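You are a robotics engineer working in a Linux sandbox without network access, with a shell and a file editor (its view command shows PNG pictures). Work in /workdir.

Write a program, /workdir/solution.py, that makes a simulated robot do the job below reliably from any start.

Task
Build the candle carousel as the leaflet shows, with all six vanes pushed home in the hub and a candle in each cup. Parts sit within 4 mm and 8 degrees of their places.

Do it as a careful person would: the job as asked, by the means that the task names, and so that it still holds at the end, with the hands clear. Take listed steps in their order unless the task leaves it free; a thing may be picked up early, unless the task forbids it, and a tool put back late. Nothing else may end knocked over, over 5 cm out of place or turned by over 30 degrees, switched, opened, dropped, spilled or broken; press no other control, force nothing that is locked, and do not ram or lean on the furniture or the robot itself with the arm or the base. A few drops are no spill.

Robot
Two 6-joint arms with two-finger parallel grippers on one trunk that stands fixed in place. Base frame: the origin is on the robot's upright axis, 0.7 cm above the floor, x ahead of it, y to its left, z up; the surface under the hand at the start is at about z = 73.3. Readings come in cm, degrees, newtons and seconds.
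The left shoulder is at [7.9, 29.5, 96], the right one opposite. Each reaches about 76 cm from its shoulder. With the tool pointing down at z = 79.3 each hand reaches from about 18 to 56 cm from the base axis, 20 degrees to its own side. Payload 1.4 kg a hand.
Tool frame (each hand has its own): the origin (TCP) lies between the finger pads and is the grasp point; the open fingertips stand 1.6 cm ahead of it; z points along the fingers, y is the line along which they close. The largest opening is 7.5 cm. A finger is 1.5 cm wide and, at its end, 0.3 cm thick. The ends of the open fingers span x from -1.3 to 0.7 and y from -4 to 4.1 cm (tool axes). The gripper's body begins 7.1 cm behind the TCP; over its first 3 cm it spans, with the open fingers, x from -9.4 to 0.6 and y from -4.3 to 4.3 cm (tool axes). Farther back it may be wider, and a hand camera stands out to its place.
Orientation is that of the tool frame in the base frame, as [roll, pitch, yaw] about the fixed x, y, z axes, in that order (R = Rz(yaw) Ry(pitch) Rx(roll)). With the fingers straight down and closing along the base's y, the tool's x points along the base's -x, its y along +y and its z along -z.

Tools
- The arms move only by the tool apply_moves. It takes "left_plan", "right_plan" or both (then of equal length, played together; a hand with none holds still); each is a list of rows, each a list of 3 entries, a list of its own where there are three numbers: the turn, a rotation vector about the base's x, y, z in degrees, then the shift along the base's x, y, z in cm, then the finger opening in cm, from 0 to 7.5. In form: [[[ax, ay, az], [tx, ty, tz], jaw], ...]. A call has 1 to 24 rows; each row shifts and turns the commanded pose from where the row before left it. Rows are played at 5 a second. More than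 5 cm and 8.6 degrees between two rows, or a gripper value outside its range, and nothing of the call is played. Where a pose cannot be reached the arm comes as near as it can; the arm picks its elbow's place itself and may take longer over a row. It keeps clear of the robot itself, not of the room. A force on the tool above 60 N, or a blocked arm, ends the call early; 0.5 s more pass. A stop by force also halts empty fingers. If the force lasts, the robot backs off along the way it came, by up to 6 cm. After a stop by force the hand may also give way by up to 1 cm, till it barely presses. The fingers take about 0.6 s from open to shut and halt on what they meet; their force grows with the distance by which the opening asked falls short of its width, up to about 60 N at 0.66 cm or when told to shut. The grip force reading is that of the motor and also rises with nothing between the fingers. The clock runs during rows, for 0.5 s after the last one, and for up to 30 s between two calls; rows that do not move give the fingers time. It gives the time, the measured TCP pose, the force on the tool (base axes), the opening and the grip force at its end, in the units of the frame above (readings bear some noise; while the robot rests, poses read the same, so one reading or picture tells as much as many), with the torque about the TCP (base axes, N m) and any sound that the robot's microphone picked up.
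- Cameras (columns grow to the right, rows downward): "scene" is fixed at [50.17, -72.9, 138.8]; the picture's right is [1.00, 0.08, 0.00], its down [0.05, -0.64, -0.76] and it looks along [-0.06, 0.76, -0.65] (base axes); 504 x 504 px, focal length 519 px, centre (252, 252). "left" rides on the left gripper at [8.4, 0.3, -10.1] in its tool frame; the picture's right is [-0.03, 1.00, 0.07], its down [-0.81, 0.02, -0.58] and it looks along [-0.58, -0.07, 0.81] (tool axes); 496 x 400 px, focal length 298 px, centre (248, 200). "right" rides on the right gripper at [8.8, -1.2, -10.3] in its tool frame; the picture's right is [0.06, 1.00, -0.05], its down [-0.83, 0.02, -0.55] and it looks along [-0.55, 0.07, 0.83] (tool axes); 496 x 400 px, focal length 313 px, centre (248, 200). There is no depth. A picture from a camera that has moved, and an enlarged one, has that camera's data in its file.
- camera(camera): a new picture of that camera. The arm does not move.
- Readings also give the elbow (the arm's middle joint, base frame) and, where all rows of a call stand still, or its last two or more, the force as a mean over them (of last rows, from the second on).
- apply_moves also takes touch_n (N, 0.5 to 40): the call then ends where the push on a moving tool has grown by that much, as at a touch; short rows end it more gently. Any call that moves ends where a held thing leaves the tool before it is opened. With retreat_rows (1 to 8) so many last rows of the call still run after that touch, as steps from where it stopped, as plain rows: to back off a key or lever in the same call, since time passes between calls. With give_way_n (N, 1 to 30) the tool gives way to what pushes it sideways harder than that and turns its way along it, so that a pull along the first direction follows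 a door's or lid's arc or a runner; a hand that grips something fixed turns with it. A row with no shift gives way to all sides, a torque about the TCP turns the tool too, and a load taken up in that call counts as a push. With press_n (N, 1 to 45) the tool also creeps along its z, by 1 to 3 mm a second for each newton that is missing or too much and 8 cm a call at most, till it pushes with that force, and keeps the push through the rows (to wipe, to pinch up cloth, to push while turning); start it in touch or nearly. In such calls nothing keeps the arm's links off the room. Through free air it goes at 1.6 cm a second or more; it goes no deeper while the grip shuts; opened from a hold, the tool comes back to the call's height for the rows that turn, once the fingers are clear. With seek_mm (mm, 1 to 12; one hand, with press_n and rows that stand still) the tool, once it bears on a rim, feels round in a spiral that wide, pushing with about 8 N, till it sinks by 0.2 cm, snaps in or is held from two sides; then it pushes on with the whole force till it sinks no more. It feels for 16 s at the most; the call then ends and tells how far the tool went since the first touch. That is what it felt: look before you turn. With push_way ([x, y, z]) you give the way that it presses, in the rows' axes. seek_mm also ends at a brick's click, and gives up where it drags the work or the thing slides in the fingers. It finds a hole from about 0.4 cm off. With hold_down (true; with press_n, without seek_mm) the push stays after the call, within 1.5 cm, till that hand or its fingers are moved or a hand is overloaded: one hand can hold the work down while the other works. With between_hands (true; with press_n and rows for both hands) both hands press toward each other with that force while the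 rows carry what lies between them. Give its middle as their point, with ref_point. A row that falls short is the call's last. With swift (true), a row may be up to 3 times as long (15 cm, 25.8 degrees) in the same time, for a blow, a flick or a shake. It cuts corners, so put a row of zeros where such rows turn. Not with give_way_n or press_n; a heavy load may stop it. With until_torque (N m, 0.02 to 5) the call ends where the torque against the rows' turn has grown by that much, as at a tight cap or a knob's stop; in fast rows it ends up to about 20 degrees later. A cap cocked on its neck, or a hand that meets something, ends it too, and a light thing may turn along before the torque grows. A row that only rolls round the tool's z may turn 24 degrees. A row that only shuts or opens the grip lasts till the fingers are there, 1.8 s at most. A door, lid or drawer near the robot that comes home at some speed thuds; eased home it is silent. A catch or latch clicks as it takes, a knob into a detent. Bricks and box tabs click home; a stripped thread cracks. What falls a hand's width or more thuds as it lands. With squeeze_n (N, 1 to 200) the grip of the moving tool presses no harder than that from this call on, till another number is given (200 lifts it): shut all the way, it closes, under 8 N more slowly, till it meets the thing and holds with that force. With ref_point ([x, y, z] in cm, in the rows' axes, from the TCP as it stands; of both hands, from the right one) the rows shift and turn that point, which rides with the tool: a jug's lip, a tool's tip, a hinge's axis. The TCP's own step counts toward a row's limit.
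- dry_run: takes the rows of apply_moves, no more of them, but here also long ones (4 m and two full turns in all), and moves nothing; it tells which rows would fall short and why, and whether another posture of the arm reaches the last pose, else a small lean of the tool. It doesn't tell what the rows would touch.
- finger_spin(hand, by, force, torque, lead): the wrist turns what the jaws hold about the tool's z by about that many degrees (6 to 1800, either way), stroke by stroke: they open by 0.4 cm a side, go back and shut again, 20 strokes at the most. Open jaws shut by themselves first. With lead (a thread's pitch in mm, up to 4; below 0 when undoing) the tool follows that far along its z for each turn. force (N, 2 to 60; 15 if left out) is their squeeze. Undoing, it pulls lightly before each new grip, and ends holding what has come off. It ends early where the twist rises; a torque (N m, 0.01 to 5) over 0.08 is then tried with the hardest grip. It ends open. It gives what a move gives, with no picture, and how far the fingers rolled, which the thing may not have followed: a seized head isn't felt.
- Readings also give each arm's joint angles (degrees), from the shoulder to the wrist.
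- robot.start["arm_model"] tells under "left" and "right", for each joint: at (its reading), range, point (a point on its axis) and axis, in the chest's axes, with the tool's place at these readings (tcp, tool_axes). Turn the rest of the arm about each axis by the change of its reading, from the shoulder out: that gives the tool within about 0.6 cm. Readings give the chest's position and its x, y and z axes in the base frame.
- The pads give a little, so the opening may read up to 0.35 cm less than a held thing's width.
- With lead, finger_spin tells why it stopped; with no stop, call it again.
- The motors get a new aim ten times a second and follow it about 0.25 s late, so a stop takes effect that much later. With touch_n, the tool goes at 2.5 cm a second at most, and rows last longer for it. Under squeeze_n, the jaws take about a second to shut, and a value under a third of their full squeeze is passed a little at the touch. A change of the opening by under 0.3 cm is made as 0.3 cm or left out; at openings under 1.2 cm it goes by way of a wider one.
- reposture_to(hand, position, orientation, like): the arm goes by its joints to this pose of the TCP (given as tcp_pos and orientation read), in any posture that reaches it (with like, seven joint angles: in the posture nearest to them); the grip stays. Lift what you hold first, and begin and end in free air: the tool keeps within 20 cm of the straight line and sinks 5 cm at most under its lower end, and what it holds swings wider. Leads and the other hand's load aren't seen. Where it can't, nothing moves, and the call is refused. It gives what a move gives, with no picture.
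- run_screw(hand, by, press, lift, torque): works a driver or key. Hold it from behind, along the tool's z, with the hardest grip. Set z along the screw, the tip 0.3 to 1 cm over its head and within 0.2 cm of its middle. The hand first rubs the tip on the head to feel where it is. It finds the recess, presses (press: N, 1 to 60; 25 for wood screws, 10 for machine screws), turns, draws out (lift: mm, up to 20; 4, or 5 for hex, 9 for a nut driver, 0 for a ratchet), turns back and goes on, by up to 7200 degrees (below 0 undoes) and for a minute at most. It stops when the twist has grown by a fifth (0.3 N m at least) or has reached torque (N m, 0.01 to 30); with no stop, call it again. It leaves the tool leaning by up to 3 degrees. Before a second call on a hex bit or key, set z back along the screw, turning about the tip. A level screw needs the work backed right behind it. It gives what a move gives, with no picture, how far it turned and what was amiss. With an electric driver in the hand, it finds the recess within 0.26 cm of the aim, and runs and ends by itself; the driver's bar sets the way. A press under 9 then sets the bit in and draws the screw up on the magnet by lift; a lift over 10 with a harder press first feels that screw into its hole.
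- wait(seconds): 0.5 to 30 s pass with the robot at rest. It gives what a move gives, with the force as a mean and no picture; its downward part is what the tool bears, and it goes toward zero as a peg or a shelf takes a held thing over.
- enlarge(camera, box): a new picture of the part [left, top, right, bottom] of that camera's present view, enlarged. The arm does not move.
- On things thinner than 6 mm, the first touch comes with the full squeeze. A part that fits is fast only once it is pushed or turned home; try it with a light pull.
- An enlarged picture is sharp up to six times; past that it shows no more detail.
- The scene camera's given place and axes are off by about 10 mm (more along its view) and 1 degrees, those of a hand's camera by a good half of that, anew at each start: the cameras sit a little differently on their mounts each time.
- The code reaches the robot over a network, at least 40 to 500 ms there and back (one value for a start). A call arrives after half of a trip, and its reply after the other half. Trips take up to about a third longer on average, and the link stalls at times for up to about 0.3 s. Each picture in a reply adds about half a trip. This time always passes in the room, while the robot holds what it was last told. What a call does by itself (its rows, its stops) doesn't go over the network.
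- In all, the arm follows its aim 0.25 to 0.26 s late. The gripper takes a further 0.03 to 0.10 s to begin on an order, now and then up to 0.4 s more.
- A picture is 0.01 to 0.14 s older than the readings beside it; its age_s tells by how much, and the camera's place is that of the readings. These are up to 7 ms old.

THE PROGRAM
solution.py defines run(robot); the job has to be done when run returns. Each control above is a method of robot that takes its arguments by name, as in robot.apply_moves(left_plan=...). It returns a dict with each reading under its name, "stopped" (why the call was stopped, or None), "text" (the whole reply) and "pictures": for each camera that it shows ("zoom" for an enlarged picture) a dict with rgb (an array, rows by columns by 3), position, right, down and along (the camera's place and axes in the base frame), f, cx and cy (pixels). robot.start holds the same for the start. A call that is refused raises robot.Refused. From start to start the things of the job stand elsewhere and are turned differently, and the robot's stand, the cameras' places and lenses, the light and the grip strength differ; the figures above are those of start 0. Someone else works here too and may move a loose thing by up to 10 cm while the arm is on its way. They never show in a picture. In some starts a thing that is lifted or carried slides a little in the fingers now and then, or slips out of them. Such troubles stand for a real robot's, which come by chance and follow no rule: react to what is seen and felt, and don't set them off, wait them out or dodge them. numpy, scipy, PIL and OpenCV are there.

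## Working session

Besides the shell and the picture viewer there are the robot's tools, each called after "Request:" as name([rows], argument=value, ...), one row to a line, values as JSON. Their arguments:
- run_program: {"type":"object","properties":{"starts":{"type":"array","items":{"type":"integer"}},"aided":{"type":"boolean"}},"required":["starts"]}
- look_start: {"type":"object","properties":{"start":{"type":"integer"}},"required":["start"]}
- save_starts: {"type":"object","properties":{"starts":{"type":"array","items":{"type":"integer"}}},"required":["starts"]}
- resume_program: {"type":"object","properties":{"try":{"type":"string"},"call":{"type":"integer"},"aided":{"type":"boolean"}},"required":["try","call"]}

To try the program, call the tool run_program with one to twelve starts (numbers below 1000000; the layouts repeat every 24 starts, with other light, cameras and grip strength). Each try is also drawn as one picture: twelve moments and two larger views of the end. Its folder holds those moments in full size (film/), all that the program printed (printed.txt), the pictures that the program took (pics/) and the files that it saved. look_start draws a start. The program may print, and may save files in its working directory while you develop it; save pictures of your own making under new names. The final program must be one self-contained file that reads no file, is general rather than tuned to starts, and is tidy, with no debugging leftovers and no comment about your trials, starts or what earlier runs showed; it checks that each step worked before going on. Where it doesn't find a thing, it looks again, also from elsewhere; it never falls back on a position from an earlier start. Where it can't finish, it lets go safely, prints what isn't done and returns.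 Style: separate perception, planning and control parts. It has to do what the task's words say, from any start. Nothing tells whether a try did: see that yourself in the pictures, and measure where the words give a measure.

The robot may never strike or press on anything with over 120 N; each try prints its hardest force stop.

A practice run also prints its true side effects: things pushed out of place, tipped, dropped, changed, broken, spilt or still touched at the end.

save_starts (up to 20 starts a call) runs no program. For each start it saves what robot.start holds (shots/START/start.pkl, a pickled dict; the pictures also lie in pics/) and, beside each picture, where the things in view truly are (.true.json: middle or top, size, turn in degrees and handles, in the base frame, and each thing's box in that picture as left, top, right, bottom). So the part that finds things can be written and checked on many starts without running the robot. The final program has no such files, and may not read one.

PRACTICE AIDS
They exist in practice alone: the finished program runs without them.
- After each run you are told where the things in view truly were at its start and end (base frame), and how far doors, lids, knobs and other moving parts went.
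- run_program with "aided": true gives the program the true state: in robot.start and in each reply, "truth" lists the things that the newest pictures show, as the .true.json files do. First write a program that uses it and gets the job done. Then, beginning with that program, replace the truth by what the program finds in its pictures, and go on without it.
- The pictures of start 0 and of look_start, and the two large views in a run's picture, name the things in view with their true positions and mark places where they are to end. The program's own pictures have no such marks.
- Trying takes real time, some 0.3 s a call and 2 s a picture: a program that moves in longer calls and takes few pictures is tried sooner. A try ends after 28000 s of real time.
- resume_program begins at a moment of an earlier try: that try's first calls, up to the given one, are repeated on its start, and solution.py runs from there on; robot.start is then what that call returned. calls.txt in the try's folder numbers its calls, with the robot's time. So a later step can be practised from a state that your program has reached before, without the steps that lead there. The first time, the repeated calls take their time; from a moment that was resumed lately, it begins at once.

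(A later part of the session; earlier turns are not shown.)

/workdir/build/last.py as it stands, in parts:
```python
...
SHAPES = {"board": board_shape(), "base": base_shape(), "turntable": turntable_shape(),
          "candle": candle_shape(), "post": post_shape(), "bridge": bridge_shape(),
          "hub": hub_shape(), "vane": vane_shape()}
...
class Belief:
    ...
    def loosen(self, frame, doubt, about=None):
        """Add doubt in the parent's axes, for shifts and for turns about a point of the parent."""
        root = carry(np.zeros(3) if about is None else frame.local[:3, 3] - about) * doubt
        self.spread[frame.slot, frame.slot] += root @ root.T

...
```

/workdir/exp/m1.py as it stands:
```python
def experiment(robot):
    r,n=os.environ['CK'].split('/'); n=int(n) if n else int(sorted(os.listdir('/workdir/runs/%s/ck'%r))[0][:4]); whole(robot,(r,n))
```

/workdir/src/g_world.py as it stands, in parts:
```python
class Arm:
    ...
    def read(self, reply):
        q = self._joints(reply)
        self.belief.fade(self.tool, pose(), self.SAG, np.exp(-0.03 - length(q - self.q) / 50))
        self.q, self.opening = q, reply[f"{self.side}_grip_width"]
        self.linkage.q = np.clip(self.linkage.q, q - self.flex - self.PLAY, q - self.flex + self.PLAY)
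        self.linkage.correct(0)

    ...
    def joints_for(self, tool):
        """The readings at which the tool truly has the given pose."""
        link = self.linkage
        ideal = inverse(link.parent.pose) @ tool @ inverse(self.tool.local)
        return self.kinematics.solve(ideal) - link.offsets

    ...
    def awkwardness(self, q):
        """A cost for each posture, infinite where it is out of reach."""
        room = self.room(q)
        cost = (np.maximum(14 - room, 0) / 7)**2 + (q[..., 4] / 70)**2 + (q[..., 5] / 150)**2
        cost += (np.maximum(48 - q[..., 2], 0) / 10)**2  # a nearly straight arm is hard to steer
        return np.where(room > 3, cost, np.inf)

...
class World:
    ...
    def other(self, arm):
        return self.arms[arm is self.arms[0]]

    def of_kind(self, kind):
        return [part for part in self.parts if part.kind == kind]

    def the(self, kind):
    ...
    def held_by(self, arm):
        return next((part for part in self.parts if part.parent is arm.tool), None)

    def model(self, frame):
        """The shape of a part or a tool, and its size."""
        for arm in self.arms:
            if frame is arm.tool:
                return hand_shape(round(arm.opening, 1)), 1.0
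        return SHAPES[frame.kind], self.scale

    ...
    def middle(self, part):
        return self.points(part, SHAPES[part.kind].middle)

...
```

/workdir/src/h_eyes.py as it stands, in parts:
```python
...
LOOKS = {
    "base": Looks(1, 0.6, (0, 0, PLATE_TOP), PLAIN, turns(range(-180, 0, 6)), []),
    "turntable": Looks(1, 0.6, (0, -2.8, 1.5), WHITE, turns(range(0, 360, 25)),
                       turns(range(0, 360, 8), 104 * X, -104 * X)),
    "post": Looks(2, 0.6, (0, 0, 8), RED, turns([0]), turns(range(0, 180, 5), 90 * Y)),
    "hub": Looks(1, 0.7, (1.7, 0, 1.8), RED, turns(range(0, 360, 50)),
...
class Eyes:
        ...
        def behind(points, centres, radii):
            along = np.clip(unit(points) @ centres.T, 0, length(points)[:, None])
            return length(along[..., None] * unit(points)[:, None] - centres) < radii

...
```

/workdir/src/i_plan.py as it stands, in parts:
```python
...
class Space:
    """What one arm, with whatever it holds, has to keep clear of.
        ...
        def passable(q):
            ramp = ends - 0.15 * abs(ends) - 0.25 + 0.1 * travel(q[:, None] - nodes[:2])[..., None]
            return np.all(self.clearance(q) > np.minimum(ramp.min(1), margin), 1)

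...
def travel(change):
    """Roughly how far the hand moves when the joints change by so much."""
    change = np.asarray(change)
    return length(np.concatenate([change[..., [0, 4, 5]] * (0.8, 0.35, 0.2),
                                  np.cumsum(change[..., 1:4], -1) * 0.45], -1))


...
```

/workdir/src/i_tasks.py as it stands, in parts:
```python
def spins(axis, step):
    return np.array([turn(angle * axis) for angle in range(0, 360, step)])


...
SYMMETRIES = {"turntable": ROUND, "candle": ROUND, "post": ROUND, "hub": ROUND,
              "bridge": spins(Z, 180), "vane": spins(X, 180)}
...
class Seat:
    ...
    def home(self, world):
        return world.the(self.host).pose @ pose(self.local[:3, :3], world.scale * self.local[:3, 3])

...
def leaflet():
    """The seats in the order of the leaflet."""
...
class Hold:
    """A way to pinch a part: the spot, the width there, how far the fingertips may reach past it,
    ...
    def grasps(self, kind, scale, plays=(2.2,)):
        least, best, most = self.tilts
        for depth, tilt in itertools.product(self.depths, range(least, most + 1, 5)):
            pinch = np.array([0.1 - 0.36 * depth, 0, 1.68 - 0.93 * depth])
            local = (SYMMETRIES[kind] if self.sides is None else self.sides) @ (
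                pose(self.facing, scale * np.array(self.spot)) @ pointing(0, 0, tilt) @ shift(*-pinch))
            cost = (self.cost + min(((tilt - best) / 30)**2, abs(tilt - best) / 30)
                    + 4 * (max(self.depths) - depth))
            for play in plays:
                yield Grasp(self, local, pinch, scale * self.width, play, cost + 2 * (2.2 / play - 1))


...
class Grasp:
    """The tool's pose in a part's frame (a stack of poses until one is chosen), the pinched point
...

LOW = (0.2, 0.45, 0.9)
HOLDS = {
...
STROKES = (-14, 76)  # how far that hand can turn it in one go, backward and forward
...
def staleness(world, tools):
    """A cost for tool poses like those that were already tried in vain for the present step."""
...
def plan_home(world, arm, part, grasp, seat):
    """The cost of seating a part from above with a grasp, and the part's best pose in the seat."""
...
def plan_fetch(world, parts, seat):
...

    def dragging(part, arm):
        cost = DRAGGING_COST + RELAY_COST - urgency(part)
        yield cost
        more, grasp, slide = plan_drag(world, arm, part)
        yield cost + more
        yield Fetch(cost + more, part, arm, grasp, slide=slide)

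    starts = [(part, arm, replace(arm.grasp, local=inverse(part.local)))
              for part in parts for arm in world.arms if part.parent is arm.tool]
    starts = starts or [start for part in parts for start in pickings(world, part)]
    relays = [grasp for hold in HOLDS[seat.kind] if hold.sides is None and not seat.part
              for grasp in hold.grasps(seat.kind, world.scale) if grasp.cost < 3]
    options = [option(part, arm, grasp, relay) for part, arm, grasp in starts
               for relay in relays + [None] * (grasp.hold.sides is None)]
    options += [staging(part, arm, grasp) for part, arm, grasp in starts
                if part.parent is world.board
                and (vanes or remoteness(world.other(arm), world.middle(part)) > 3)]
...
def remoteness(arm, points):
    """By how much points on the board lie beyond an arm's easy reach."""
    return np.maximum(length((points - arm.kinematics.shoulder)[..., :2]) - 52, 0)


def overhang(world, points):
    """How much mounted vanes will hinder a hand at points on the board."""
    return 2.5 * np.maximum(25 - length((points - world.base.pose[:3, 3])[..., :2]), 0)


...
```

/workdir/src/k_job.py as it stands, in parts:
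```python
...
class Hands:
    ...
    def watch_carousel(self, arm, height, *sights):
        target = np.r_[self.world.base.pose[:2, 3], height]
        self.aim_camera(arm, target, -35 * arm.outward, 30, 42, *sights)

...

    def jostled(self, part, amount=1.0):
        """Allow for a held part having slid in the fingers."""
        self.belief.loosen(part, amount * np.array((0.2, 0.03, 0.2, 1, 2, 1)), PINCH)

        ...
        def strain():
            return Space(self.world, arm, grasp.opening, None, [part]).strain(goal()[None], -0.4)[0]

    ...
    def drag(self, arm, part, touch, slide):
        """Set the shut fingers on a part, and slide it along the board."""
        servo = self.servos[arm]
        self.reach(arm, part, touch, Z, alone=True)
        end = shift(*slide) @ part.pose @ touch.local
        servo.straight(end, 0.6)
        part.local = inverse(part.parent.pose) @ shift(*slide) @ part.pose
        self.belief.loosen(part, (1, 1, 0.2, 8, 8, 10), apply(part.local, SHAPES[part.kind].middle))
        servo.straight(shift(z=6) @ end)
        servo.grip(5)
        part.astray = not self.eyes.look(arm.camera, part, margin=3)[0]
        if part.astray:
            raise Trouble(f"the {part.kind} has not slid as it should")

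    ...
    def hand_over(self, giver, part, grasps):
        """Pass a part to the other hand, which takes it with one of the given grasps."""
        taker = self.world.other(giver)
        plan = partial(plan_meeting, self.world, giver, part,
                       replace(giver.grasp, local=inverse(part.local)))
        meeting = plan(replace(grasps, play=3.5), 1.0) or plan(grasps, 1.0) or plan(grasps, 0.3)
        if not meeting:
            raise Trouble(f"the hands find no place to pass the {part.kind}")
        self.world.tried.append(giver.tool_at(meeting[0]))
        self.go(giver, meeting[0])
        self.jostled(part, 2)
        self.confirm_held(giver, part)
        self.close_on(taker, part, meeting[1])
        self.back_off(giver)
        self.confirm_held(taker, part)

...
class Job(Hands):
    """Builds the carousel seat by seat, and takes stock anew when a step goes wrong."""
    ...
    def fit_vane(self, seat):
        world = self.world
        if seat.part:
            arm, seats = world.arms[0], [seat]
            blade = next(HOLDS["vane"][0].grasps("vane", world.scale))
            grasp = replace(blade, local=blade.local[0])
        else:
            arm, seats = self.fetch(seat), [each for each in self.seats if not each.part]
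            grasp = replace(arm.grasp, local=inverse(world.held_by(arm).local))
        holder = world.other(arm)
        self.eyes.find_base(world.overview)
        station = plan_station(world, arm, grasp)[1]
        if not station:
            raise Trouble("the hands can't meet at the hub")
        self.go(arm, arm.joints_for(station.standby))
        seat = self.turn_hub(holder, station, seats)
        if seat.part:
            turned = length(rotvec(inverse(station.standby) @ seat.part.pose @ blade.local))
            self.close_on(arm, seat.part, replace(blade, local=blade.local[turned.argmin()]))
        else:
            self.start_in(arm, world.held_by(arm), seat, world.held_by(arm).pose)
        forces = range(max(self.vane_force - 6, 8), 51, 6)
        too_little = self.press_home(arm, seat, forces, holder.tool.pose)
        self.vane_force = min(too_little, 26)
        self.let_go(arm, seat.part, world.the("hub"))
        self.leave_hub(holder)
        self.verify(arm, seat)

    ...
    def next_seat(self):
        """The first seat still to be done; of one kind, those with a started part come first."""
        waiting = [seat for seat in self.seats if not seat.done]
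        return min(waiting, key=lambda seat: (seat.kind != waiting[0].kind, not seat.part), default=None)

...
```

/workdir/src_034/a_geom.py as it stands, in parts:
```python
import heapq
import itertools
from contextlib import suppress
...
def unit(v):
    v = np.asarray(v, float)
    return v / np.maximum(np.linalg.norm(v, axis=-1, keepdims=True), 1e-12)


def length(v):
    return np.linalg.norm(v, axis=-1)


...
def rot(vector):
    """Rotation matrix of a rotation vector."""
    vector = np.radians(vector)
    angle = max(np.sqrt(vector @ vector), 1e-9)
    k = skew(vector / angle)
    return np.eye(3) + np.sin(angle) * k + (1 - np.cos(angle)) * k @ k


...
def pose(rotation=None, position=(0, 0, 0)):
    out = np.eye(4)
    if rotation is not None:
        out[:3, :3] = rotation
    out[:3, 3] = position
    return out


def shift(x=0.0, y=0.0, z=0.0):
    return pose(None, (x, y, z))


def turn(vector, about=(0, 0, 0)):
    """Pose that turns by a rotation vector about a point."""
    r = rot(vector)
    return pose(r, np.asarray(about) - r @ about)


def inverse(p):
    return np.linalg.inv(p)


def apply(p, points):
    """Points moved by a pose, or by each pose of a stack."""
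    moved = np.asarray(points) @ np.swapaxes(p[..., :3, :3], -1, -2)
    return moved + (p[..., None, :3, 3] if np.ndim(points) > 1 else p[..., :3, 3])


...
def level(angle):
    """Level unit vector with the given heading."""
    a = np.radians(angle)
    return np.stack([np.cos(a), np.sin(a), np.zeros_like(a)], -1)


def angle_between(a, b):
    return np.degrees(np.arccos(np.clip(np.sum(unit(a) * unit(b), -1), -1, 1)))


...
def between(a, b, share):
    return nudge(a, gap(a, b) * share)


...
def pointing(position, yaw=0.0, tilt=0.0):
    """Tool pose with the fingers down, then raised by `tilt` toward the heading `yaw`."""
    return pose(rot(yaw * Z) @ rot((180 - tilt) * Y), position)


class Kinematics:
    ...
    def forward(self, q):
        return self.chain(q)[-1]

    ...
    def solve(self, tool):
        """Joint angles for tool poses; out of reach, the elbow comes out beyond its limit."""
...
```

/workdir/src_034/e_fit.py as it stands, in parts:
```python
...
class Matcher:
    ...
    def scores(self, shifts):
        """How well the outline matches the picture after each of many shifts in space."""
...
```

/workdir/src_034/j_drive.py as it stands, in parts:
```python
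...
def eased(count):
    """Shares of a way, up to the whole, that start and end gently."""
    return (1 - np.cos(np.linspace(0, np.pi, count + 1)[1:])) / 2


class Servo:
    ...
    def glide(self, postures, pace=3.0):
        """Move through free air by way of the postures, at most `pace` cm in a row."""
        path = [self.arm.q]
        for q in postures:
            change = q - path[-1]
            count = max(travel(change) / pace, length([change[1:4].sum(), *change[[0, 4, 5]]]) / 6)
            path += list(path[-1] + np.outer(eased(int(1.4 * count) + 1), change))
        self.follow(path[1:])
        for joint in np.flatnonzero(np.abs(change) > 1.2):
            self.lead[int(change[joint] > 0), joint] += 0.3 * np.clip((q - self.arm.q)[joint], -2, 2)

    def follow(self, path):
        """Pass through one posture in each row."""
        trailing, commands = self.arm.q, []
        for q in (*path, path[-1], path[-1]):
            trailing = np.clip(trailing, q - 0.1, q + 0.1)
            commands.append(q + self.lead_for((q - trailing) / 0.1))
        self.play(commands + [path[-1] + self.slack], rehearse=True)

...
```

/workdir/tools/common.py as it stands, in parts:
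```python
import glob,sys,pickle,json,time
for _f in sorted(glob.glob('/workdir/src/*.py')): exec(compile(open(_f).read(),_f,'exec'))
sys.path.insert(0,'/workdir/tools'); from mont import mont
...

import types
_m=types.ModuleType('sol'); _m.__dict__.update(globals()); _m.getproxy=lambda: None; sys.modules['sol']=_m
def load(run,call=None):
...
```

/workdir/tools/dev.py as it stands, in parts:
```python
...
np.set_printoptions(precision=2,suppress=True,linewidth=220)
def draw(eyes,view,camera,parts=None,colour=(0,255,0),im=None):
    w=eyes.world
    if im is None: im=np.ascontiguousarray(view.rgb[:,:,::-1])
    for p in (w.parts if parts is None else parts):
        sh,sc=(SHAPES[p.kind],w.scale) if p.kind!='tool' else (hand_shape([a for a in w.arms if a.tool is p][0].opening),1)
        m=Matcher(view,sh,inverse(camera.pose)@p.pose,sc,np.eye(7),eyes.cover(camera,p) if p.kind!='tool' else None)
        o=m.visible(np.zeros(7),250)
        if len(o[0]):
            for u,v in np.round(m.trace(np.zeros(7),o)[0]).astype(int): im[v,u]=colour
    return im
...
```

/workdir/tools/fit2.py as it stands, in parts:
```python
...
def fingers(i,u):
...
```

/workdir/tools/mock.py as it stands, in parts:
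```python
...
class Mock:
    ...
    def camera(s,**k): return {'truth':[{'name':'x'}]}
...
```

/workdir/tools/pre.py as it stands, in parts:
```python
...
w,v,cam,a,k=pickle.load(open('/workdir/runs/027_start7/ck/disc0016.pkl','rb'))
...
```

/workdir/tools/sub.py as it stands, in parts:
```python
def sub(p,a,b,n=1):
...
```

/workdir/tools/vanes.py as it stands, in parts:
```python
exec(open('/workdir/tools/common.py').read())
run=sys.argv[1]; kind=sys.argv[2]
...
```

```bash
cd /workdir && cat src/h_eyes.py; cat tools/mk.sh; cat tools/pre.py; cat tools/mocks.sh
```

```text
def turns(yaws, *tilts):
    return [rot(yaw * Z) @ rot(tilt) for yaw in yaws for tilt in tilts or [0 * Z]]


@dataclass
class Looks:
    """How to search for a kind of part: a point of it, its paint there, and how it may lie."""
    count: int
    least: float
    anchor: tuple
    paint: int
    usual: list
    fallen: list


LOOKS = {
    "base": Looks(1, 0.6, (0, 0, PLATE_TOP), PLAIN, turns(range(-180, 0, 6)), []),
    "turntable": Looks(1, 0.6, (0, -2.8, 1.5), WHITE, turns(range(0, 360, 25)),
                       turns(range(0, 360, 8), 104 * X, -104 * X)),
    "post": Looks(2, 0.6, (0, 0, 8), RED, turns([0]), turns(range(0, 180, 5), 90 * Y)),
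    "hub": Looks(1, 0.7, (1.7, 0, 1.8), RED, turns(range(0, 360, 50)),
                 turns(range(0, 360, 15), -90 * Y, -133 * Y)),
    "bridge": Looks(1, 0.7, (3, 0, 0.6), GREEN, turns(np.arange(0, 360, 8)),
                    turns(np.arange(0, 360, 8), 90 * X)),
    "vane": Looks(6, 0.66, (8, 0, 0), WOOD, turns(range(0, 360, 8), -5 * X, -35 * X), []),
    "candle": Looks(4, 0.8, (0, 0, 2.8), WAX, turns([0]), turns(range(0, 360, 15), 90 * Y)),
}
TABLE_HEIGHT = 73.3  # as told; only the first guess for the cameras
WORK_AREA = block((16, 76), (-58, 66), (TABLE_HEIGHT, TABLE_HEIGHT + 15))
FIT_NOISE = np.diag([0.015, 0.015, 0.05, 0.25, 0.25, 0.15, 0.002])**2


def surroundings(points, margin):
    return np.vstack([points + margin * way for way in (X, -X, Y, -Y, Z, -Z)])


class Eyes:
    """Takes pictures and brings what they show into the world's estimate."""

    def __init__(self, robot, world):
        self.robot, self.world = robot, world
        self.lenses = {name: View(picture) for name, picture in robot.start["pictures"].items()}

    def _enlarged(self, camera, corner, size):
        box = [int(v) for v in (*corner, *(corner + size))]
        return self.robot.enlarge(camera=camera.kind, box=box)["pictures"]["zoom"]

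    def _frame(self, camera, points):
        """Corner and size of the part of a camera's picture that holds the points."""
        lens = self.lenses[camera.kind]
        pixels = np.clip(lens.pixels(apply(inverse(camera.pose), points)), 0, lens.size)
        size = 2 * np.round(lens.size / 2 * np.clip((np.ptp(pixels, axis=0) / lens.size).max(),
                                                    1 / 6, 1))
        corner = np.round((pixels.min(0) + pixels.max(0) - size) / 2)
        return np.clip(corner, 0, lens.size - size), size

    def snap(self, camera, points=None):
        """A picture of all that a camera sees, or enlarged on some points of the room."""
        whole = np.zeros(2), self.lenses[camera.kind].size
        return View(self._enlarged(camera, *(whole if points is None
                                             else self._frame(camera, points))))

    def panorama(self):
        """The fixed camera's view of the work area, joined from four enlarged pictures."""
        camera = self.world.overview
        corner, size = self._frame(camera, WORK_AREA)
        tiles = [[self._enlarged(camera, corner + size / 2 * (column, row), size / 2)
                  for column in range(2)] for row in range(2)]
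        rgb = np.vstack([np.hstack([tile["rgb"] for tile in row]) for row in tiles])
        return View({**tiles[0][0], "rgb": rgb})

    def cover(self, camera, target=None):
        """A test of which points before a camera are hidden by anything but the target."""
        world, into_camera = self.world, inverse(camera.pose)
        bodies = [(*world.model(frame), into_camera @ frame.pose,
                   0.02 if frame.kind != "tool" else 0.1 if frame is camera.parent else 0.25)
                  for frame in world.parts + [arm.tool for arm in world.arms] if frame is not target]
        balls = np.vstack([np.c_[apply(into_camera, centres), radii][radii > 3]
                           for centres, radii in (arm.balls(arm.q, arm.opening) for arm in world.arms
                                                  if camera is not arm.camera)])

        def behind(points, centres, radii):
            along = np.clip(unit(points) @ centres.T, 0, length(points)[:, None])
            return length(along[..., None] * unit(points)[:, None] - centres) < radii

        def hidden(points):
            covered = behind(points, balls[:, :3], balls[:, 3]).any(1)
            for shape, scale, place, grow in bodies:
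                middle = apply(place, [scale * shape.middle])
                near = ~covered & behind(points, middle, scale * shape.radius + grow)[:, 0]
                if near.any():
                    inward = inverse(place)
                    covered[near] = shape.hides(apply(inward, points[near]) / scale,
                                                inward[:3, 3] / scale, grow)
            return covered

        return hidden

    def _matcher(self, view, camera, part):
        shape, scale = self.world.model(part)
        relative, spread = self.world.belief.relation(part, camera)
        return Matcher(view, shape, relative, scale, spread, self.cover(camera, part))

    def _fit(self, view, camera, part):
        fit = self._matcher(view, camera, part).best()
        if fit is None or fit.support >= 25 or part.parent is camera.parent:
            return fit
        return fit if part.parent and part.parent.kind == "tool" and fit.merit > 0.75 else None

    def _accept(self, camera, part, fit):
        self.world.belief.absorb(part, camera, fit.information, fit.pull, FIT_NOISE)

    def match(self, view, camera, part, strays=False, least=0.5):
        """True if the view shows the part, False if it should but doesn't, None if it can't."""
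        fit = self._fit(view, camera, part)
        if fit is None:
            return None
        doubtful = fit.merit < (0.7 if fit.support > 40 else 0.55) or fit.surprise > 22
        if strays and doubtful and self.regain(view, camera, part, [part.pose],
                                               max(fit.merit + 0.12, 0.66)):
            return True
        if fit.merit > least:
            self._accept(camera, part, fit)
            return True
        return False if fit.merit <= 0.5 else None

    def regain(self, view, camera, part, places, least=0.62, doubt=None):
        """Seek a part about other poses in the room, and keep the best one if it is convincing.
        For a held part, which is mostly hidden, the earlier poses are favoured."""
        belief, held = self.world.belief, part.parent.kind == "tool"
        if doubt is None:
            doubt = (0.7, 0.7, 0.7, 8, 8, 8) if held else resting_doubt(part.kind)
        spread, best = belief.spread, (None, part.local, belief.spread)
        for place in places:
            if least < (0.92 if held else 1):
                part.local, belief.spread = inverse(part.parent.pose) @ place, spread.copy()
                belief.loosen(part, doubt, apply(part.local, SHAPES[part.kind].middle))
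                fit = self._fit(view, camera, part)
                if fit and fit.credit > least:
                    least, best = fit.credit + 0.07 * held, (fit, part.local, belief.spread)
        fit, part.local, belief.spread = best
        if fit:
            self._accept(camera, part, fit)
        return fit is not None

    def look(self, camera, *parts, margin=1.5, least=0.5):
        """Take one picture of the parts and tell for each whether it was seen."""
        shown = [self.world.points(part, self._matcher(self.lenses[camera.kind], camera, part)
                                   .visible(np.zeros(7), 100)[0]) for part in parts]
        if max(map(len, shown)) < 12:
            return [None] * len(parts)
        view = self.snap(camera, surroundings(np.vstack(shown), margin))
        unfixed = camera.parent, self.world.board, *self.world.of_kind("turntable")
        return [self.match(view, camera, part, part.parent in unfixed, least) for part in parts]

    def locate_camera(self, arm, views):
        """Find how the camera sits on the hand, from views of the fingers at several openings."""
        belief = self.world.belief

        def matcher(view, opening):
            relative, spread = belief.relation(arm.tool, arm.camera)
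            return Matcher(view, hand_shape(opening), relative, 1.0, spread)

        shifts = block(*[np.arange(-2.7, 2.7, 0.14)] * 3)
        shifts = shifts[length(shifts) < 2.8]
        score = sum(matcher(view.halved, opening).scores(shifts) for view, opening in views)
        belief.fade(arm.camera, arm.camera.local @ shift(*-shifts[score.argmax()]),
                    (0.3, 0.3, 0.3, 0.5, 0.5, 0.5))
        for view, opening in views:
            fit = matcher(view, opening).best()
            if fit and fit.merit > 0.5:
                self._accept(arm.camera, arm.tool, fit)

    def guesses(self, view, camera, kind, rotations, hidden):
        """Poses in the room at which the view roughly shows such a part, the likeliest first."""
        world, looks, shape = self.world, LOOKS[kind], SHAPES[kind]
        eye, axes, scale = camera.pose[:3, 3], camera.pose[:3, :3], world.scale
        floor = world.board.pose[2, 3] if world.board else TABLE_HEIGHT + BOARD_THICKNESS
        rays = view.rays(view.seeds(looks.paint, 1 + (kind in ("base", "vane")), 5)) @ axes.T
        rays, found = rays[unit(rays)[:, 2] < -0.3], []

        @lru_cache
        def cells(height):
            spots = eye + rays * (height - eye[2]) / rays[:, 2:]
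            spots = spots[np.all((spots > WORK_AREA[0]) & (spots < WORK_AREA[-1]), 1)]
            spots = spots[~hidden((spots - eye) @ axes)] if len(spots) else spots
            cell = np.round(spots[:, :2] / (0.3 * (eye[2] - floor))) @ (1, 1000)
            return [spots[cell == key] for key in np.unique(cell)]

        for rotation in rotations:
            anchor = scale * rotation @ looks.anchor
            height = floor + anchor[2] - scale * (shape.corners @ rotation[2]).min()
            for spots in cells(round(height, 1)):
                guess = inverse(camera.pose) @ pose(rotation, spots.mean(0) - anchor)
                score = Matcher(view, shape, guess, scale, np.eye(7)).scores(
                    (spots - spots.mean(0)) @ axes)
                for _ in range(min(looks.count, 3) if len(rotations) > 1 else 8):
                    best = score.argmax()
                    found.append((score[best], pose(rotation, spots[best] - anchor)))
                    score[length(spots - spots[best]) < 1.5] = 0
        return [place for score, place in sorted(found, key=lambda f: -f[0]) if score > 0.1]

    def search(self, view, camera, kind, rotations):
        """Fits of parts of a kind anywhere in a view, the best first."""
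        world, shape = self.world, SHAPES[kind]
        hidden = self.cover(camera, world.base)
        root = np.zeros((7, 7))
        root[:6, :6] = carry(np.zeros(3), camera.pose[:3, :3].T) * resting_doubt(kind)
        root[6, 6] = np.sqrt(world.belief.spread[0, 0])
        tried, fits = [], []
        for place in self.guesses(view.halved, camera, kind, rotations, hidden):
            middle = apply(place, shape.middle)
            if len(tried) < 6 + 4 * LOOKS[kind].count and sum(
                    length(middle - other) < 1.5 for other in tried) < 2:
                tried.append(middle)
                matcher = Matcher(view, shape, inverse(camera.pose) @ place, world.scale,
                                  root @ root.T, hidden)
                fits += filter(None, [matcher.refine(np.zeros(7), (5, 3, 3))])
        fits = sorted((fit for fit in fits if fit.credit > LOOKS[kind].least),
                      key=lambda fit: -fit.credit)
        middles = np.array([apply(fit.relative, shape.middle) for fit in fits])
        return [fit for i, fit in enumerate(fits) if np.all(length(middles[:i] - middles[i]) > 1)]

    def missing(self):
        return [kind for kind, looks in LOOKS.items() if len(self.world.of_kind(kind)) < looks.count]

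    def discover(self, view, camera):
        """Add to the world those missing parts that a view shows."""
        world = self.world
        for fallen, (kind, looks) in itertools.product((False, True), LOOKS.items()):
            if kind not in self.missing() or not (world.board or kind == "base"):
                continue
            for fit in self.search(view, camera, kind, looks.fallen if fallen else looks.usual):
                if kind in self.missing() and self._unexplained(camera, kind, fit):
                    part = self._enter(kind, camera.pose @ fit.relative)
                    self.match(view, camera, part)
                    self.vet(camera, part)

    def review(self, camera, seek=True):
        """Check the loose parts against all that a camera sees, and seek the missing ones there."""
        world = self.world
        view = self.panorama() if camera is world.overview else self.snap(camera)
        for part in world.of_kind("base") + world.loose():
            if self.match(view, camera, part) is False:
                self.vet(camera, part)
        if seek:
            self.discover(view, camera)
        if world.board:
            self.match(view, camera, world.board)

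    def vet(self, camera, part):
        """Forget a loose part unless an enlarged picture bears it out, one way round or the other."""
        world, middle = self.world, self.world.middle(part)
        view = self.snap(camera, surroundings(world.points(part, SHAPES[part.kind].corners), 1.5))
        if part is world.base:
            self.match(view, camera, part)
        elif not self.regain(view, camera, part, [part.pose, turn(180 * Z, middle) @ part.pose],
                             LOOKS[part.kind].least) or world.rules_out(part):
            world.forget(part)

    def find_in_hand(self, arm, part, camera):
        """Whether a camera sees the part in an arm's fingers, be it swung round in them."""
        swings = sorted(range(-90, 91, 15), key=abs)
        places = [part.pose @ turn(angle * X) for angle in swings[:9] if part.kind == "vane"]
        places += [arm.tool.pose @ turn(angle * Y, arm.grasp.pinch) @ part.local for angle in swings]
        places += [part.pose @ shift(*step) for step in surroundings(np.zeros(3), 1.8)]
        return self.regain(self.snap(camera), camera, part, places)

    def find_turns(self, view, camera):
        """Find how far the turntable and the hub with its vanes have turned in the carousel."""
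        world = self.world
        for kind, period in (("turntable", 120), ("hub", 60)):
            for part in [part for part in world.of_kind(kind) if part.parent in world.parts]:
                places = [part.pose @ turn(angle * Z) for angle in range(-period // 2, period // 2, 10)]
                self.regain(view, camera, part, places, doubt=(0.1, 0.1, 0.1, 0.5, 0.5, 6))
        vanes = [vane for vane in world.of_kind("vane") if vane.parent.kind == "hub"]
        if vanes:
            hub = vanes[0].parent

            def merit(local):
                hub.local = local
                fits = [self._fit(view, camera, vane) for vane in vanes]
                return sum(fit.merit if fit else 0.5 for fit in fits)

            hub.local = max([hub.local @ turn(angle * Z) for angle in range(0, 360, 60)], key=merit)

    def find_board(self):
        """Follow the board, with all that lies on it, if it has slid on the table."""
        world, view = self.world, self.snap(self.world.overview, WORK_AREA)
        if self.match(view, world.overview, world.board) is False:
            spread = world.belief.spread.copy()
            world.belief.loosen(world.board, (1.5, 1.5, 0, 0, 0, 1.5))
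            if not self.match(view, world.overview, world.board, least=0.65):
                world.belief.spread = spread

    def find_base(self, camera):
        """Whether a camera sees the base, be it in another place with all that it carries."""
        world, base = self.world, self.world.base
        seen = self.look(camera, base)[0]
        if seen is not False:
            return seen
        view = self.snap(camera, world.points(base, block((-23, 23), (-23, 23), (0, 12))))
        shifts = block(*[np.arange(-12, 12, 0.3)] * 2, (0,))
        shifts, local, found = shifts[length(shifts) < 12], base.local, []
        for yaw in range(-60, 61, 4):
            base.local = local @ turn(yaw * Z)
            score = sum(self._matcher(view.halved, camera, part).scores(shifts @ camera.pose[:3, :3])
                        for part in world.parts if base in (part, part.parent))
            found.append((score.max(), shift(*shifts[score.argmax()]) @ base.pose))
        base.local = local
        found.sort(key=lambda each: -each[0])
        places = [place for score, place in found[:5] if score > 0.8 * found[0][0]]
        return self.regain(view, camera, base, places, doubt=(0.7, 0.7, 0, 0, 0, 6))

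    def _unexplained(self, camera, kind, fit):
        """Whether a fit lies on pixels that no known part accounts for."""
        shape = SHAPES[kind]
        inner = self.world.scale * (shape.middle + 0.8 * (shape.cloud[::3] - shape.middle))
        return self.cover(camera, self.world.base)(2 * apply(fit.relative, inner)).mean() < 0.6

    def _enter(self, kind, place):
        world = self.world
        doubt = resting_doubt(kind)
        if world.board is None:
            level_place = pose(rot(heading(place[:3, 0]) * Z), place[:3, 3])
            world.board = world.belief.add(Frame("board", None, level_place),
                                           (5, 5, 1.5, 0.1, 0.1, 5))
            doubt = (0.3, 0.3, 0.01, 0.01, 0.01, 1)
        part = Frame(kind, world.board, inverse(world.board.pose) @ place)
        world.parts.append(world.belief.add(part, doubt))
        if kind == "base":
            world.base = part
        return part


def resting_doubt(kind):
    """How far the pose of a part that lies about may be from a rough guess."""
    tilt = {"vane": 12, "bridge": 8, "base": 0.1}.get(kind, 2)
    return np.array([0.7, 0.7, 0.7, tilt, tilt, 6])


#!/bin/bash
# usage: mk.sh watchdog_seconds experiment.py  -> dev solution.py
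cd /workdir; mkdir -p build; f=build/sol_$(date +%H%M%S).py
cat src/*.py tools/dev.py $2 > $f; python -m py_compile $f || exit 1
(echo "WATCH=$1"; cat tools/watchdog.py; cat <<F
import os,sys,types
os.environ['OMP_NUM_THREADS']=os.environ['OPENBLAS_NUM_THREADS']='1'
m=types.ModuleType('sol'); sys.modules['sol']=m
exec(compile($(python -c "print(repr(open('$f').read()))"),'/workdir/$f','exec'),m.__dict__)
run=m.devrun
F
) > solution.py
cp $f build/last.py
# pre-flight: replays the start of run 027_start7 (wake + panorama) with the current build; later pictures are crops of the panorama
import sys,types,os,json,pickle,cv2,glob,numpy as np
os.makedirs('/tmp/pre',exist_ok=True); os.chdir('/tmp/pre')
m=types.ModuleType('sol'); sys.modules['sol']=m; f='/workdir/build/last.py'
exec(compile(open(f).read(),f,'exec'),m.__dict__)
w,v,cam,a,k=pickle.load(open('/workdir/runs/027_start7/ck/disc0016.pkl','rb'))
e=m.Eyes.__new__(m.Eyes); e.world=w; V=m.View(v); e.snap=lambda *a: V; e.panorama=e.snap; e.lenses={'scene':V}
e.review(cam); print('missing',e.missing(), e.look(cam,*w.parts[:3]), e.find_base(cam)); e.find_turns(V,cam); e.review(cam)
st=pickle.load(open('/workdir/shots/7/start.pkl','rb')); e.world=m.World(st); arm=e.world.arms[0]; views=[]
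for n,o in zip([int(os.path.basename(x)[:3]) for x in sorted(glob.glob("/workdir/runs/027_start7/pics/*zoom.png"))],(2,4.5,7.5)):
    j=json.load(open('/workdir/runs/027_start7/pics/%03d_zoom.json'%n)); j=j.get('camera',j); views.append((m.View(dict(rgb=cv2.imread('/workdir/runs/027_start7/pics/%03d_zoom.png'%n)[:,:,::-1],f=st['pictures']['left']['f'],cx=248,cy=200)),o))
e.locate_camera(arm,views); print('mount diff',m.gap(arm.camera.local,w.arms[0].camera.local))
#!/bin/bash
# usage: mocks.sh run/ [run/call ...]  : whole job on the kinematic mock from checkpoints
cd /workdir; cat src/*.py tools/dev.py exp/m1.py > build/mock.py
export OMP_NUM_THREADS=1 OPENBLAS_NUM_THREADS=1
printf '%s\n' "$@" | xargs -P2 -I{} bash -c 'CK={} timeout 280 python tools/mock.py /workdir/build/mock.py 2>&1 | sort | uniq -c | tr -s " \n" " " | cut -c1-400 | sed "s#^#{}#"; echo' | grep .
```

```bash
cd /workdir && grep -n 'angle_between' src/*.py | head; awk 'length>100 && !/self\.report/ {print FILENAME":"FNR":"$0}' src/*.py; python -c "import pyflakes" ; python -c "import pycodestyle"; which black ruff flake8 pylint
```

```text
src/a_geom.py:88:def angle_between(a, b):
src/a_geom.py:141:        """Shoulder, elbow, forearm's root, pitch joint, wrist and its motor, and the tool's pose."""
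src/e_fit.py:105:                chosen, weights = offsets[np.arange(len(pixels)), pull.argmax(1)], pull.max(1) * trust
src/e_fit.py:111:                expected = (slopes @ step + swelling * (swollen @ (chosen - slopes @ step)))[:, None]
src/g_world.py:32:        self.linkage.q = np.clip(self.linkage.q, q - self.flex - self.PLAY, q - self.flex + self.PLAY)
src/g_world.py:134:                if part.parent is self.board and part is not self.base and kind in (None, part.kind)]
src/g_world.py:165:        """Whether a part would lie off the table, or within a cup, whose rim looks like a candle."""
src/h_eyes.py:77:                  for frame in world.parts + [arm.tool for arm in world.arms] if frame is not target]
src/h_eyes.py:79:                           for centres, radii in (arm.balls(arm.q, arm.opening) for arm in world.arms
src/h_eyes.py:225:        return [kind for kind, looks in LOOKS.items() if len(self.world.of_kind(kind)) < looks.count]
src/h_eyes.py:252:        """Forget a loose part unless an enlarged picture bears it out, one way round or the other."""
src/h_eyes.py:265:        places += [arm.tool.pose @ turn(angle * Y, arm.grasp.pinch) @ part.local for angle in swings]
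src/h_eyes.py:274:                places = [part.pose @ turn(angle * Z) for angle in range(-period // 2, period // 2, 10)]
src/h_eyes.py:307:            score = sum(self._matcher(view.halved, camera, part).scores(shifts @ camera.pose[:3, :3])
src/i_plan.py:62:        return np.where(hopeful & (gaps > least), cost + 4 * near**2 + 20 * close + 150 * grazing, np.inf)
src/i_plan.py:69:            nodes.append(kinematics.solve(shift(*up * Z - back * level(q[0])) @ kinematics.forward(q)))
src/i_plan.py:96:                if not all(passable(np.linspace(nodes[a], nodes[b], int(cost[a, b] / step) + 3)[1:-1])
src/i_tasks.py:101:                pose(self.facing, scale * np.array(self.spot)) @ pointing(0, 0, tilt) @ shift(*-pinch))
src/i_tasks.py:105:                yield Grasp(self, local, pinch, scale * self.width, play, cost + 2 * (2.2 / play - 1))
src/i_tasks.py:150:STEADYING = Hold(1.05 * level(210) + 1.58 * Z, 5, (0.3,), (65, 65, 65), 0, rot(30 * Z), spins(Z, 60))
src/i_tasks.py:192:        strain[usable] = np.maximum(strain[usable], space.strain(above[usable], -0.2) / (1 + height / 5))
src/i_tasks.py:263:        approaches = [turn(holder.outward * angle * Z, centre) @ steady @ shift(z=-5) for angle in STROKES]
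src/i_tasks.py:304:    cost = (cost + staleness(world, tools))[:, None] + np.maximum(taker.awkwardness(p), taker.awkwardness(back))
src/i_tasks.py:309:    spaces = Space(world, giver, given.opening, None), Space(world, taker, grasp.opening, None, [part])
src/i_tasks.py:439:    unfit = np.maximum(shape.radius + 3 - space.tree.query(spots)[0], 0) + remoteness(arm, spots) / 2
src/i_tasks.py:440:    unfit += (overhang(world, spots) if part.kind == "vane" else remoteness(world.other(arm), spots)) / 2
src/j_drive.py:80:            self.lead[int(change[joint] > 0), joint] += 0.3 * np.clip((q - self.arm.q)[joint], -2, 2)
src/k_job.py:119:        self.belief.loosen(part, (0.3, 0.3, 0.1, 1, 1, 3), apply(part.local, SHAPES[part.kind].middle))
src/k_job.py:121:        before, weights = 2.2 if part.parent.kind == "tool" else 1.5, np.diag([6, 6, 6, 0.3, 0.3, 0.3])
src/k_job.py:291:            self.watch_carousel(world.other(arm), home[2, 3], (mouth()[:3, 3], part.pose[:3, 3]), screens)
src/k_job.py:366:            self.servos[holder].follow([holder.joints_for(between(start, end, share) @ inverse(hub.local))
src/k_job.py:479:            cost, home = plan_home(world, arm, part, replace(arm.grasp, local=inverse(part.local)), seat)
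src/k_job.py:551:        return min(waiting, key=lambda seat: (seat.kind != waiting[0].kind, not seat.part), default=None)Traceback (most recent call last):
  File "<string>", line 1, in <module>
    import pyflakes
ModuleNotFoundError: No module named 'pyflakes'
Traceback (most recent call last):
  File "<string>", line 1, in <module>
    import pycodestyle
ModuleNotFoundError: No module named 'pycodestyle'
which: no black in (/usr/local/sbin:/usr/local/bin:/usr/sbin:/usr/bin:/sbin:/bin)
which: no ruff in (/usr/local/sbin:/usr/local/bin:/usr/sbin:/usr/bin:/sbin:/bin)
which: no flake8 in (/usr/local/sbin:/usr/local/bin:/usr/sbin:/usr/bin:/sbin:/bin)
which: no pylint in (/usr/local/sbin:/usr/local/bin:/usr/sbin:/usr/bin:/sbin:/bin)
```

```bash
cd /workdir && rm -rf src_036 && cp -r src src_036 && cat > /tmp/e.py <<'E'
exec(open('/workdir/tools/sub.py').read())
AB='''def angle_between(a, b):
    return np.degrees(np.arccos(np.clip(np.sum(unit(a) * unit(b), -1), -1, 1)))


'''
sub('src/a_geom.py',AB,'')
sub('tools/dev.py','def draw(',AB.rstrip()+'\ndef draw(')
sub('tools/common.py','import types',AB.rstrip()+'\nimport types')
sub('src/a_geom.py','''import heapq
''','''"""Builds the candle carousel with two arms, in the order of the leaflet.

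Models:     the shapes of the kit's parts and of the hand, and the arms' kinematics.
Perception: shapes are fitted to the pictures' edges, and one filter joins all fits, so that
            the cameras, the arms and the parts are located together.
Planning:   free routes, viewpoints, grasps, hand-overs and the places where the hands meet.
Control:    commands for the soft joints, and the moves of the hands, each checked by sight.
The job:    one seat after the other; after a setback, all is found anew.
"""

import heapq
''')
sub('src/a_geom.py','''"""Shoulder, elbow, forearm's root, pitch joint, wrist and its motor, and the tool's pose."""''','''"""Shoulder, elbow, forearm's root, pitch joint, wrist, its motor and the tool's pose."""''')
sub('src/e_fit.py','''                chosen, weights = offsets[np.arange(len(pixels)), pull.argmax(1)], pull.max(1) * trust
''','''                chosen = offsets[np.arange(len(pixels)), pull.argmax(1)]
                weights = pull.max(1) * trust
''')
sub('src/e_fit.py','''                expected = (slopes @ step + swelling * (swollen @ (chosen - slopes @ step)))[:, None]
''','''                moved = slopes @ step
                expected = (moved + swelling * (swollen @ (chosen - moved)))[:, None]
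''')
sub('src/g_world.py','''        self.linkage.q = np.clip(self.linkage.q, q - self.flex - self.PLAY, q - self.flex + self.PLAY)
''','''        unbent = q - self.flex
        self.linkage.q = np.clip(self.linkage.q, unbent - self.PLAY, unbent + self.PLAY)
''')
sub('src/g_world.py','''        return [part for part in self.parts
                if part.parent is self.board and part is not self.base and kind in (None, part.kind)]''','''        return [part for part in self.parts if part.parent is self.board
                and part is not self.base and kind in (None, part.kind)]''')
sub('src/g_world.py','would lie off the table, or within a cup, whose','would lie off the table, or in a cup, whose')
sub('src/h_eyes.py','''        bodies = [(*world.model(frame), into_camera @ frame.pose,
                   0.02 if frame.kind != "tool" else 0.1 if frame is camera.parent else 0.25)
                  for frame in world.parts + [arm.tool for arm in world.arms] if frame is not target]
        balls = np.vstack([np.c_[apply(into_camera, centres), radii][radii > 3]
                           for centres, radii in (arm.balls(arm.q, arm.opening) for arm in world.arms
                                                  if camera is not arm.camera)])
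''','''        frames = world.parts + [arm.tool for arm in world.arms]
        bodies = [(*world.model(frame), into_camera @ frame.pose,
                   0.02 if frame.kind != "tool" else 0.1 if frame is camera.parent else 0.25)
                  for frame in frames if frame is not target]
        arms = [arm.balls(arm.q, arm.opening) for arm in world.arms if camera is not arm.camera]
        balls = np.vstack([np.c_[apply(into_camera, centres), radii][radii > 3]
                           for centres, radii in arms])
''')
sub('src/h_eyes.py','''return [kind for kind, looks in LOOKS.items() if len(self.world.of_kind(kind)) < looks.count]''','''return [kind for kind in LOOKS if len(self.world.of_kind(kind)) < LOOKS[kind].count]''')
sub('src/h_eyes.py','''bears it out, one way round or the other."""''','''bears it out, either way round."""''')
sub('src/h_eyes.py','''        places += [arm.tool.pose @ turn(angle * Y, arm.grasp.pinch) @ part.local for angle in swings]
''','''        places += [arm.tool.pose @ turn(angle * Y, arm.grasp.pinch) @ part.local
                   for angle in swings]
''')
sub('src/h_eyes.py','''for kind, period in (("turntable", 120), ("hub", 60)):''','''for kind, most in (("turntable", 60), ("hub", 30)):''')
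sub('src/h_eyes.py','range(-period // 2, period // 2, 10)','range(-most, most, 10)')
sub('src/h_eyes.py','''        shifts, local, found = shifts[length(shifts) < 12], base.local, []
''','''        shifts = shifts[length(shifts) < 12]
        local, axes, found = base.local, camera.pose[:3, :3], []
''')
sub('src/h_eyes.py','.scores(shifts @ camera.pose[:3, :3])','.scores(shifts @ axes)')
sub('src/i_plan.py','''        return np.where(hopeful & (gaps > least), cost + 4 * near**2 + 20 * close + 150 * grazing, np.inf)
''','''        cost += 4 * near**2 + 20 * close + 150 * grazing
        return np.where(hopeful & (gaps > least), cost, np.inf)
''')
sub('src/i_plan.py','''            nodes.append(kinematics.solve(shift(*up * Z - back * level(q[0])) @ kinematics.forward(q)))
''','''            detour = shift(*up * Z - back * level(q[0]))
            nodes.append(kinematics.solve(detour @ kinematics.forward(q)))
''')
sub('src/i_plan.py','''                if not all(passable(np.linspace(nodes[a], nodes[b], int(cost[a, b] / step) + 3)[1:-1])
                           .all() for step in (6, 1)):
''','''                legs = (np.linspace(*nodes[[a, b]], int(cost[a, b] / step) + 3) for step in (6, 1))
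                if not all(passable(leg[1:-1]).all() for leg in legs):
''')
sub('src/i_tasks.py','''        least, best, most = self.tilts
''','''        least, best, most = self.tilts
        sides = SYMMETRIES[kind] if self.sides is None else self.sides
        spots = sides @ pose(self.facing, scale * np.array(self.spot))
''')
sub('src/i_tasks.py','''            local = (SYMMETRIES[kind] if self.sides is None else self.sides) @ (
                pose(self.facing, scale * np.array(self.spot)) @ pointing(0, 0, tilt) @ shift(*-pinch))
''','''            local = spots @ pointing(0, 0, tilt) @ shift(*-pinch)
''')
sub('src/i_tasks.py','''                yield Grasp(self, local, pinch, scale * self.width, play, cost + 2 * (2.2 / play - 1))
''','''                narrowness = 2 * (2.2 / play - 1)
                yield Grasp(self, local, pinch, scale * self.width, play, cost + narrowness)
''')
sub('src/i_tasks.py','''STEADYING = Hold(1.05 * level(210) + 1.58 * Z, 5, (0.3,), (65, 65, 65), 0, rot(30 * Z), spins(Z, 60))
''','''STEADYING = Hold(1.05 * level(210) + 1.58 * Z, 5, (0.3,), (65, 65, 65),
                 facing=rot(30 * Z), sides=spins(Z, 60))
''')
sub('src/i_tasks.py','''        strain[usable] = np.maximum(strain[usable], space.strain(above[usable], -0.2) / (1 + height / 5))
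''','''        there = space.strain(above[usable], -0.2) / (1 + height / 5)
        strain[usable] = np.maximum(strain[usable], there)
''')
sub('src/i_tasks.py','''        approaches = [turn(holder.outward * angle * Z, centre) @ steady @ shift(z=-5) for angle in STROKES]
''','''        approaches = [turn(holder.outward * angle * Z, centre) @ steady @ shift(z=-5)
                      for angle in STROKES]
''')
sub('src/i_tasks.py','''    cost = (cost + staleness(world, tools))[:, None] + np.maximum(taker.awkwardness(p), taker.awkwardness(back))
    cost += travel(p - taker.q) / 40
''','''    cost = (cost + staleness(world, tools))[:, None] + travel(p - taker.q) / 40
    cost += np.maximum(taker.awkwardness(p), taker.awkwardness(back))
''')
sub('src/i_tasks.py','''    spaces = Space(world, giver, given.opening, None), Space(world, taker, grasp.opening, None, [part])
''','''    spaces = (Space(world, giver, given.opening, None),
              Space(world, taker, grasp.opening, None, [part]))
''')
sub('src/i_tasks.py','''    unfit = np.maximum(shape.radius + 3 - space.tree.query(spots)[0], 0) + remoteness(arm, spots) / 2
    unfit += (overhang(world, spots) if part.kind == "vane" else remoteness(world.other(arm), spots)) / 2
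''','''    later = overhang(world, spots) if part.kind == "vane" else remoteness(world.other(arm), spots)
    unfit = np.maximum(shape.radius + 3 - space.tree.query(spots)[0], 0)
    unfit += (remoteness(arm, spots) + later) / 2
''')
sub('src/j_drive.py','''        for joint in np.flatnonzero(np.abs(change) > 1.2):
            self.lead[int(change[joint] > 0), joint] += 0.3 * np.clip((q - self.arm.q)[joint], -2, 2)
''','''        behind = np.clip(q - self.arm.q, -2, 2)
        for joint in np.flatnonzero(np.abs(change) > 1.2):
            self.lead[int(change[joint] > 0), joint] += 0.3 * behind[joint]
''')
sub('src/k_job.py','''        self.belief.loosen(part, (0.3, 0.3, 0.1, 1, 1, 3), apply(part.local, SHAPES[part.kind].middle))
''','''        self.doubt(part, (0.3, 0.3, 0.1, 1, 1, 3))
''')
sub('src/k_job.py','''        self.belief.loosen(part, (1, 1, 0.2, 8, 8, 10), apply(part.local, SHAPES[part.kind].middle))
''','''        self.doubt(part, (1, 1, 0.2, 8, 8, 10))
''')
sub('src/k_job.py','''    def jostled(self''','''    def doubt(self, part, amounts):
        """Allow for a part having shifted, and turned about its middle."""
        self.belief.loosen(part, amounts, apply(part.local, SHAPES[part.kind].middle))

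    def jostled(self''')
sub('src/k_job.py','''        before, weights = 2.2 if part.parent.kind == "tool" else 1.5, np.diag([6, 6, 6, 0.3, 0.3, 0.3])
''','''        before = 2.2 if part.parent.kind == "tool" else 1.5
        weights = np.diag([6, 6, 6, 0.3, 0.3, 0.3])
''')
sub('src/k_job.py','''            self.watch_carousel(world.other(arm), home[2, 3], (mouth()[:3, 3], part.pose[:3, 3]), screens)
''','''            spots = mouth()[:3, 3], part.pose[:3, 3]
            self.watch_carousel(world.other(arm), home[2, 3], spots, screens)
''')
sub('src/k_job.py','''            self.servos[holder].follow([holder.joints_for(between(start, end, share) @ inverse(hub.local))
                                        for share in eased(int(abs(angle) / 4) + 2)])
''','''            swing = np.array([between(start, end, share) for share in eased(int(abs(angle) / 4) + 2)])
            self.servos[holder].follow(holder.joints_for(swing @ inverse(hub.local)))
'''.replace('''            swing = np.array([between(start, end, share) for share in eased(int(abs(angle) / 4) + 2)])
''','''            swing = [between(start, end, share) for share in eased(int(abs(angle) / 4) + 2)]
'''))
sub('src/k_job.py','''            cost, home = plan_home(world, arm, part, replace(arm.grasp, local=inverse(part.local)), seat)
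''','''            cost, home = plan_home(world, arm, part, as_held(arm, part), seat)
''')
sub('src/k_job.py','''        plan = partial(plan_meeting, self.world, giver, part,
                       replace(giver.grasp, local=inverse(part.local)))
''','''        plan = partial(plan_meeting, self.world, giver, part, as_held(giver, part))
''')
sub('src/k_job.py','''grasp = replace(arm.grasp, local=inverse(world.held_by(arm).local))''','''grasp = as_held(arm, world.held_by(arm))''')
sub('src/i_tasks.py','''    starts = [(part, arm, replace(arm.grasp, local=inverse(part.local)))
''','''    starts = [(part, arm, as_held(arm, part))
''')
sub('src/i_tasks.py','''LOW = (0.2''','''def as_held(arm, part):
    """An arm's grasp, with the part where it is now seen in the fingers."""
    return replace(arm.grasp, local=inverse(part.local))


LOW = (0.2''')
E
python /tmp/e.py; awk 'length>100 && !/self\.report/ {print FILENAME":"FNR":"$0}' src/*.py
cat > tools/final.py <<'E'
import glob,re,ast,builtins
s='\n\n\n'.join(open(f).read().strip('\n') for f in sorted(glob.glob('/workdir/src/*.py')))+'\n'
s=re.sub(r'\n    def report\(self.*\n        pass\n','',s)
s=re.sub(r'^ *self\.report\(.*\n','',s,flags=re.M)
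assert 'report' not in s
open('/workdir/solution.py','w').write(s); open('/workdir/build/final.py','w').write(s)
t=ast.parse(s); print(len(s.splitlines()),'lines, longest',max(map(len,s.splitlines())))
# names that are defined but never used, and used but never defined
words=re.findall(r'\w+',s)
defined={n.name for n in ast.walk(t) if isinstance(n,(ast.FunctionDef,ast.ClassDef))}|{n.id for n in ast.walk(t) if isinstance(n,ast.Name) and isinstance(n.ctx,ast.Store)}|{a.arg for a in ast.walk(t) if isinstance(a,ast.arg)}|{(a.asname or a.name) for a in ast.walk(t) if isinstance(a,ast.alias)}|{n.name for n in ast.walk(t) if isinstance(n,ast.ExceptHandler)}
print('unused',[d for d in defined if d and words.count(d)==1])
print('undefined',{n.id for n in ast.walk(t) if isinstance(n,ast.Name)}-defined-set(dir(builtins)))
for f in ast.walk(t):
    if isinstance(f,ast.FunctionDef):
        st={n.id for n in ast.walk(f) if isinstance(n,ast.Name) and isinstance(n.ctx,ast.Store)}|{a.arg for a in f.args.args}; ld={n.id for n in ast.walk(f) if isinstance(n,ast.Name) and isinstance(n.ctx,ast.Load)}
        if st-ld-{'_','self'}: print('unused local',f.name,st-ld)
import symtable
top=symtable.symtable(s,'s','exec'); G={x.get_name() for x in top.get_symbols() if x.is_assigned() or x.is_imported() or x.is_namespace()}|set(dir(builtins))
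def walk(tb):
    for x in tb.get_symbols():
        if x.is_global() and x.get_name() not in G: print('undefined global',tb.get_name(),x.get_name())
    for c in tb.get_children(): walk(c)
walk(top)
E
python tools/final.py; tools/mk.sh 9000 exp/whole.py; timeout 200 python tools/pre.py
```

```text
src/k_job.py:556:        return min(waiting, key=lambda seat: (seat.kind != waiting[0].kind, not seat.part), default=None)
2769 lines, longest 105
unused ['run']
undefined set()
missing [] [True, True, True] True
mount diff [ 0.01  0.   -0.02 -0.    0.    0.  ]
```

```bash
cd /workdir && timeout 570 tools/mocks.sh 034_start240/ 034_start247/; cat tools/plans.sh; tools/plans.sh 034_start240/ 034_start247/ | cut -c1-1500
```

```text
034_start240/ 1 built 1 rows 5028 pics 332 
034_start247/ 1 built 1 rows 5325 pics 342 
#!/bin/bash
for s in "$@"; do echo -n "$s: "; grep -h "PLAN" /tmp/mock/${s%/*}/log.txt | cut -d' ' -f5- | sed -E 's/relay //; s/None //;s/\(9.4, 0, 0\) /B/; s/\(.*\) /R/; s/left /l/; s/right /r/; s/\.[0-9]//g'| tr '\n' ';'; echo; done
034_start240/: 0 l0s;3 l8s;1 l1s;1 l1s;1 l0s;0 l0s;0 l0s;12 l4s;2 l0s;-13 rB4s;12 rB4s;14 rB13s;14 rB11s;15 rB9s;17 rB8s;
034_start247/: 0 l0s;0 l2s;0 l1s;0 l1s;1 l0s;0 l0s;0 l0s;4 l2s;1 l0s;3 rSv9s;10 rB2s;11 rB2s;12 rB4s;13 rB6s;25 r23s;16 rB9s;34 rB9s;
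```

```bash
cd /workdir && cat > /tmp/e.py <<'E'
exec(open('/workdir/tools/sub.py').read())
sub('src/k_job.py','''        return min(waiting, key=lambda seat: (seat.kind != waiting[0].kind, not seat.part), default=None)
''','''        return min(waiting, default=None,
                   key=lambda seat: (seat.kind != waiting[0].kind, not seat.part))
''')
E
python /tmp/e.py; python tools/final.py; rm -rf src_037; cp -r src src_037; cp solution.py build/final_037.py; grep -n 'while ' solution.py; timeout 100 python -c "
import solution,pickle
st=pickle.load(open('shots/7/start.pkl','rb'))
class R: start=st
print(solution.Job(R).next_seat().kind)"
```

```text
2770 lines, longest 100
unused ['run']
undefined set()
772:            while link:
1419:            while way[-1] != 1:
1815:    while queue and np.isfinite(queue[0][0]):
turntable
```

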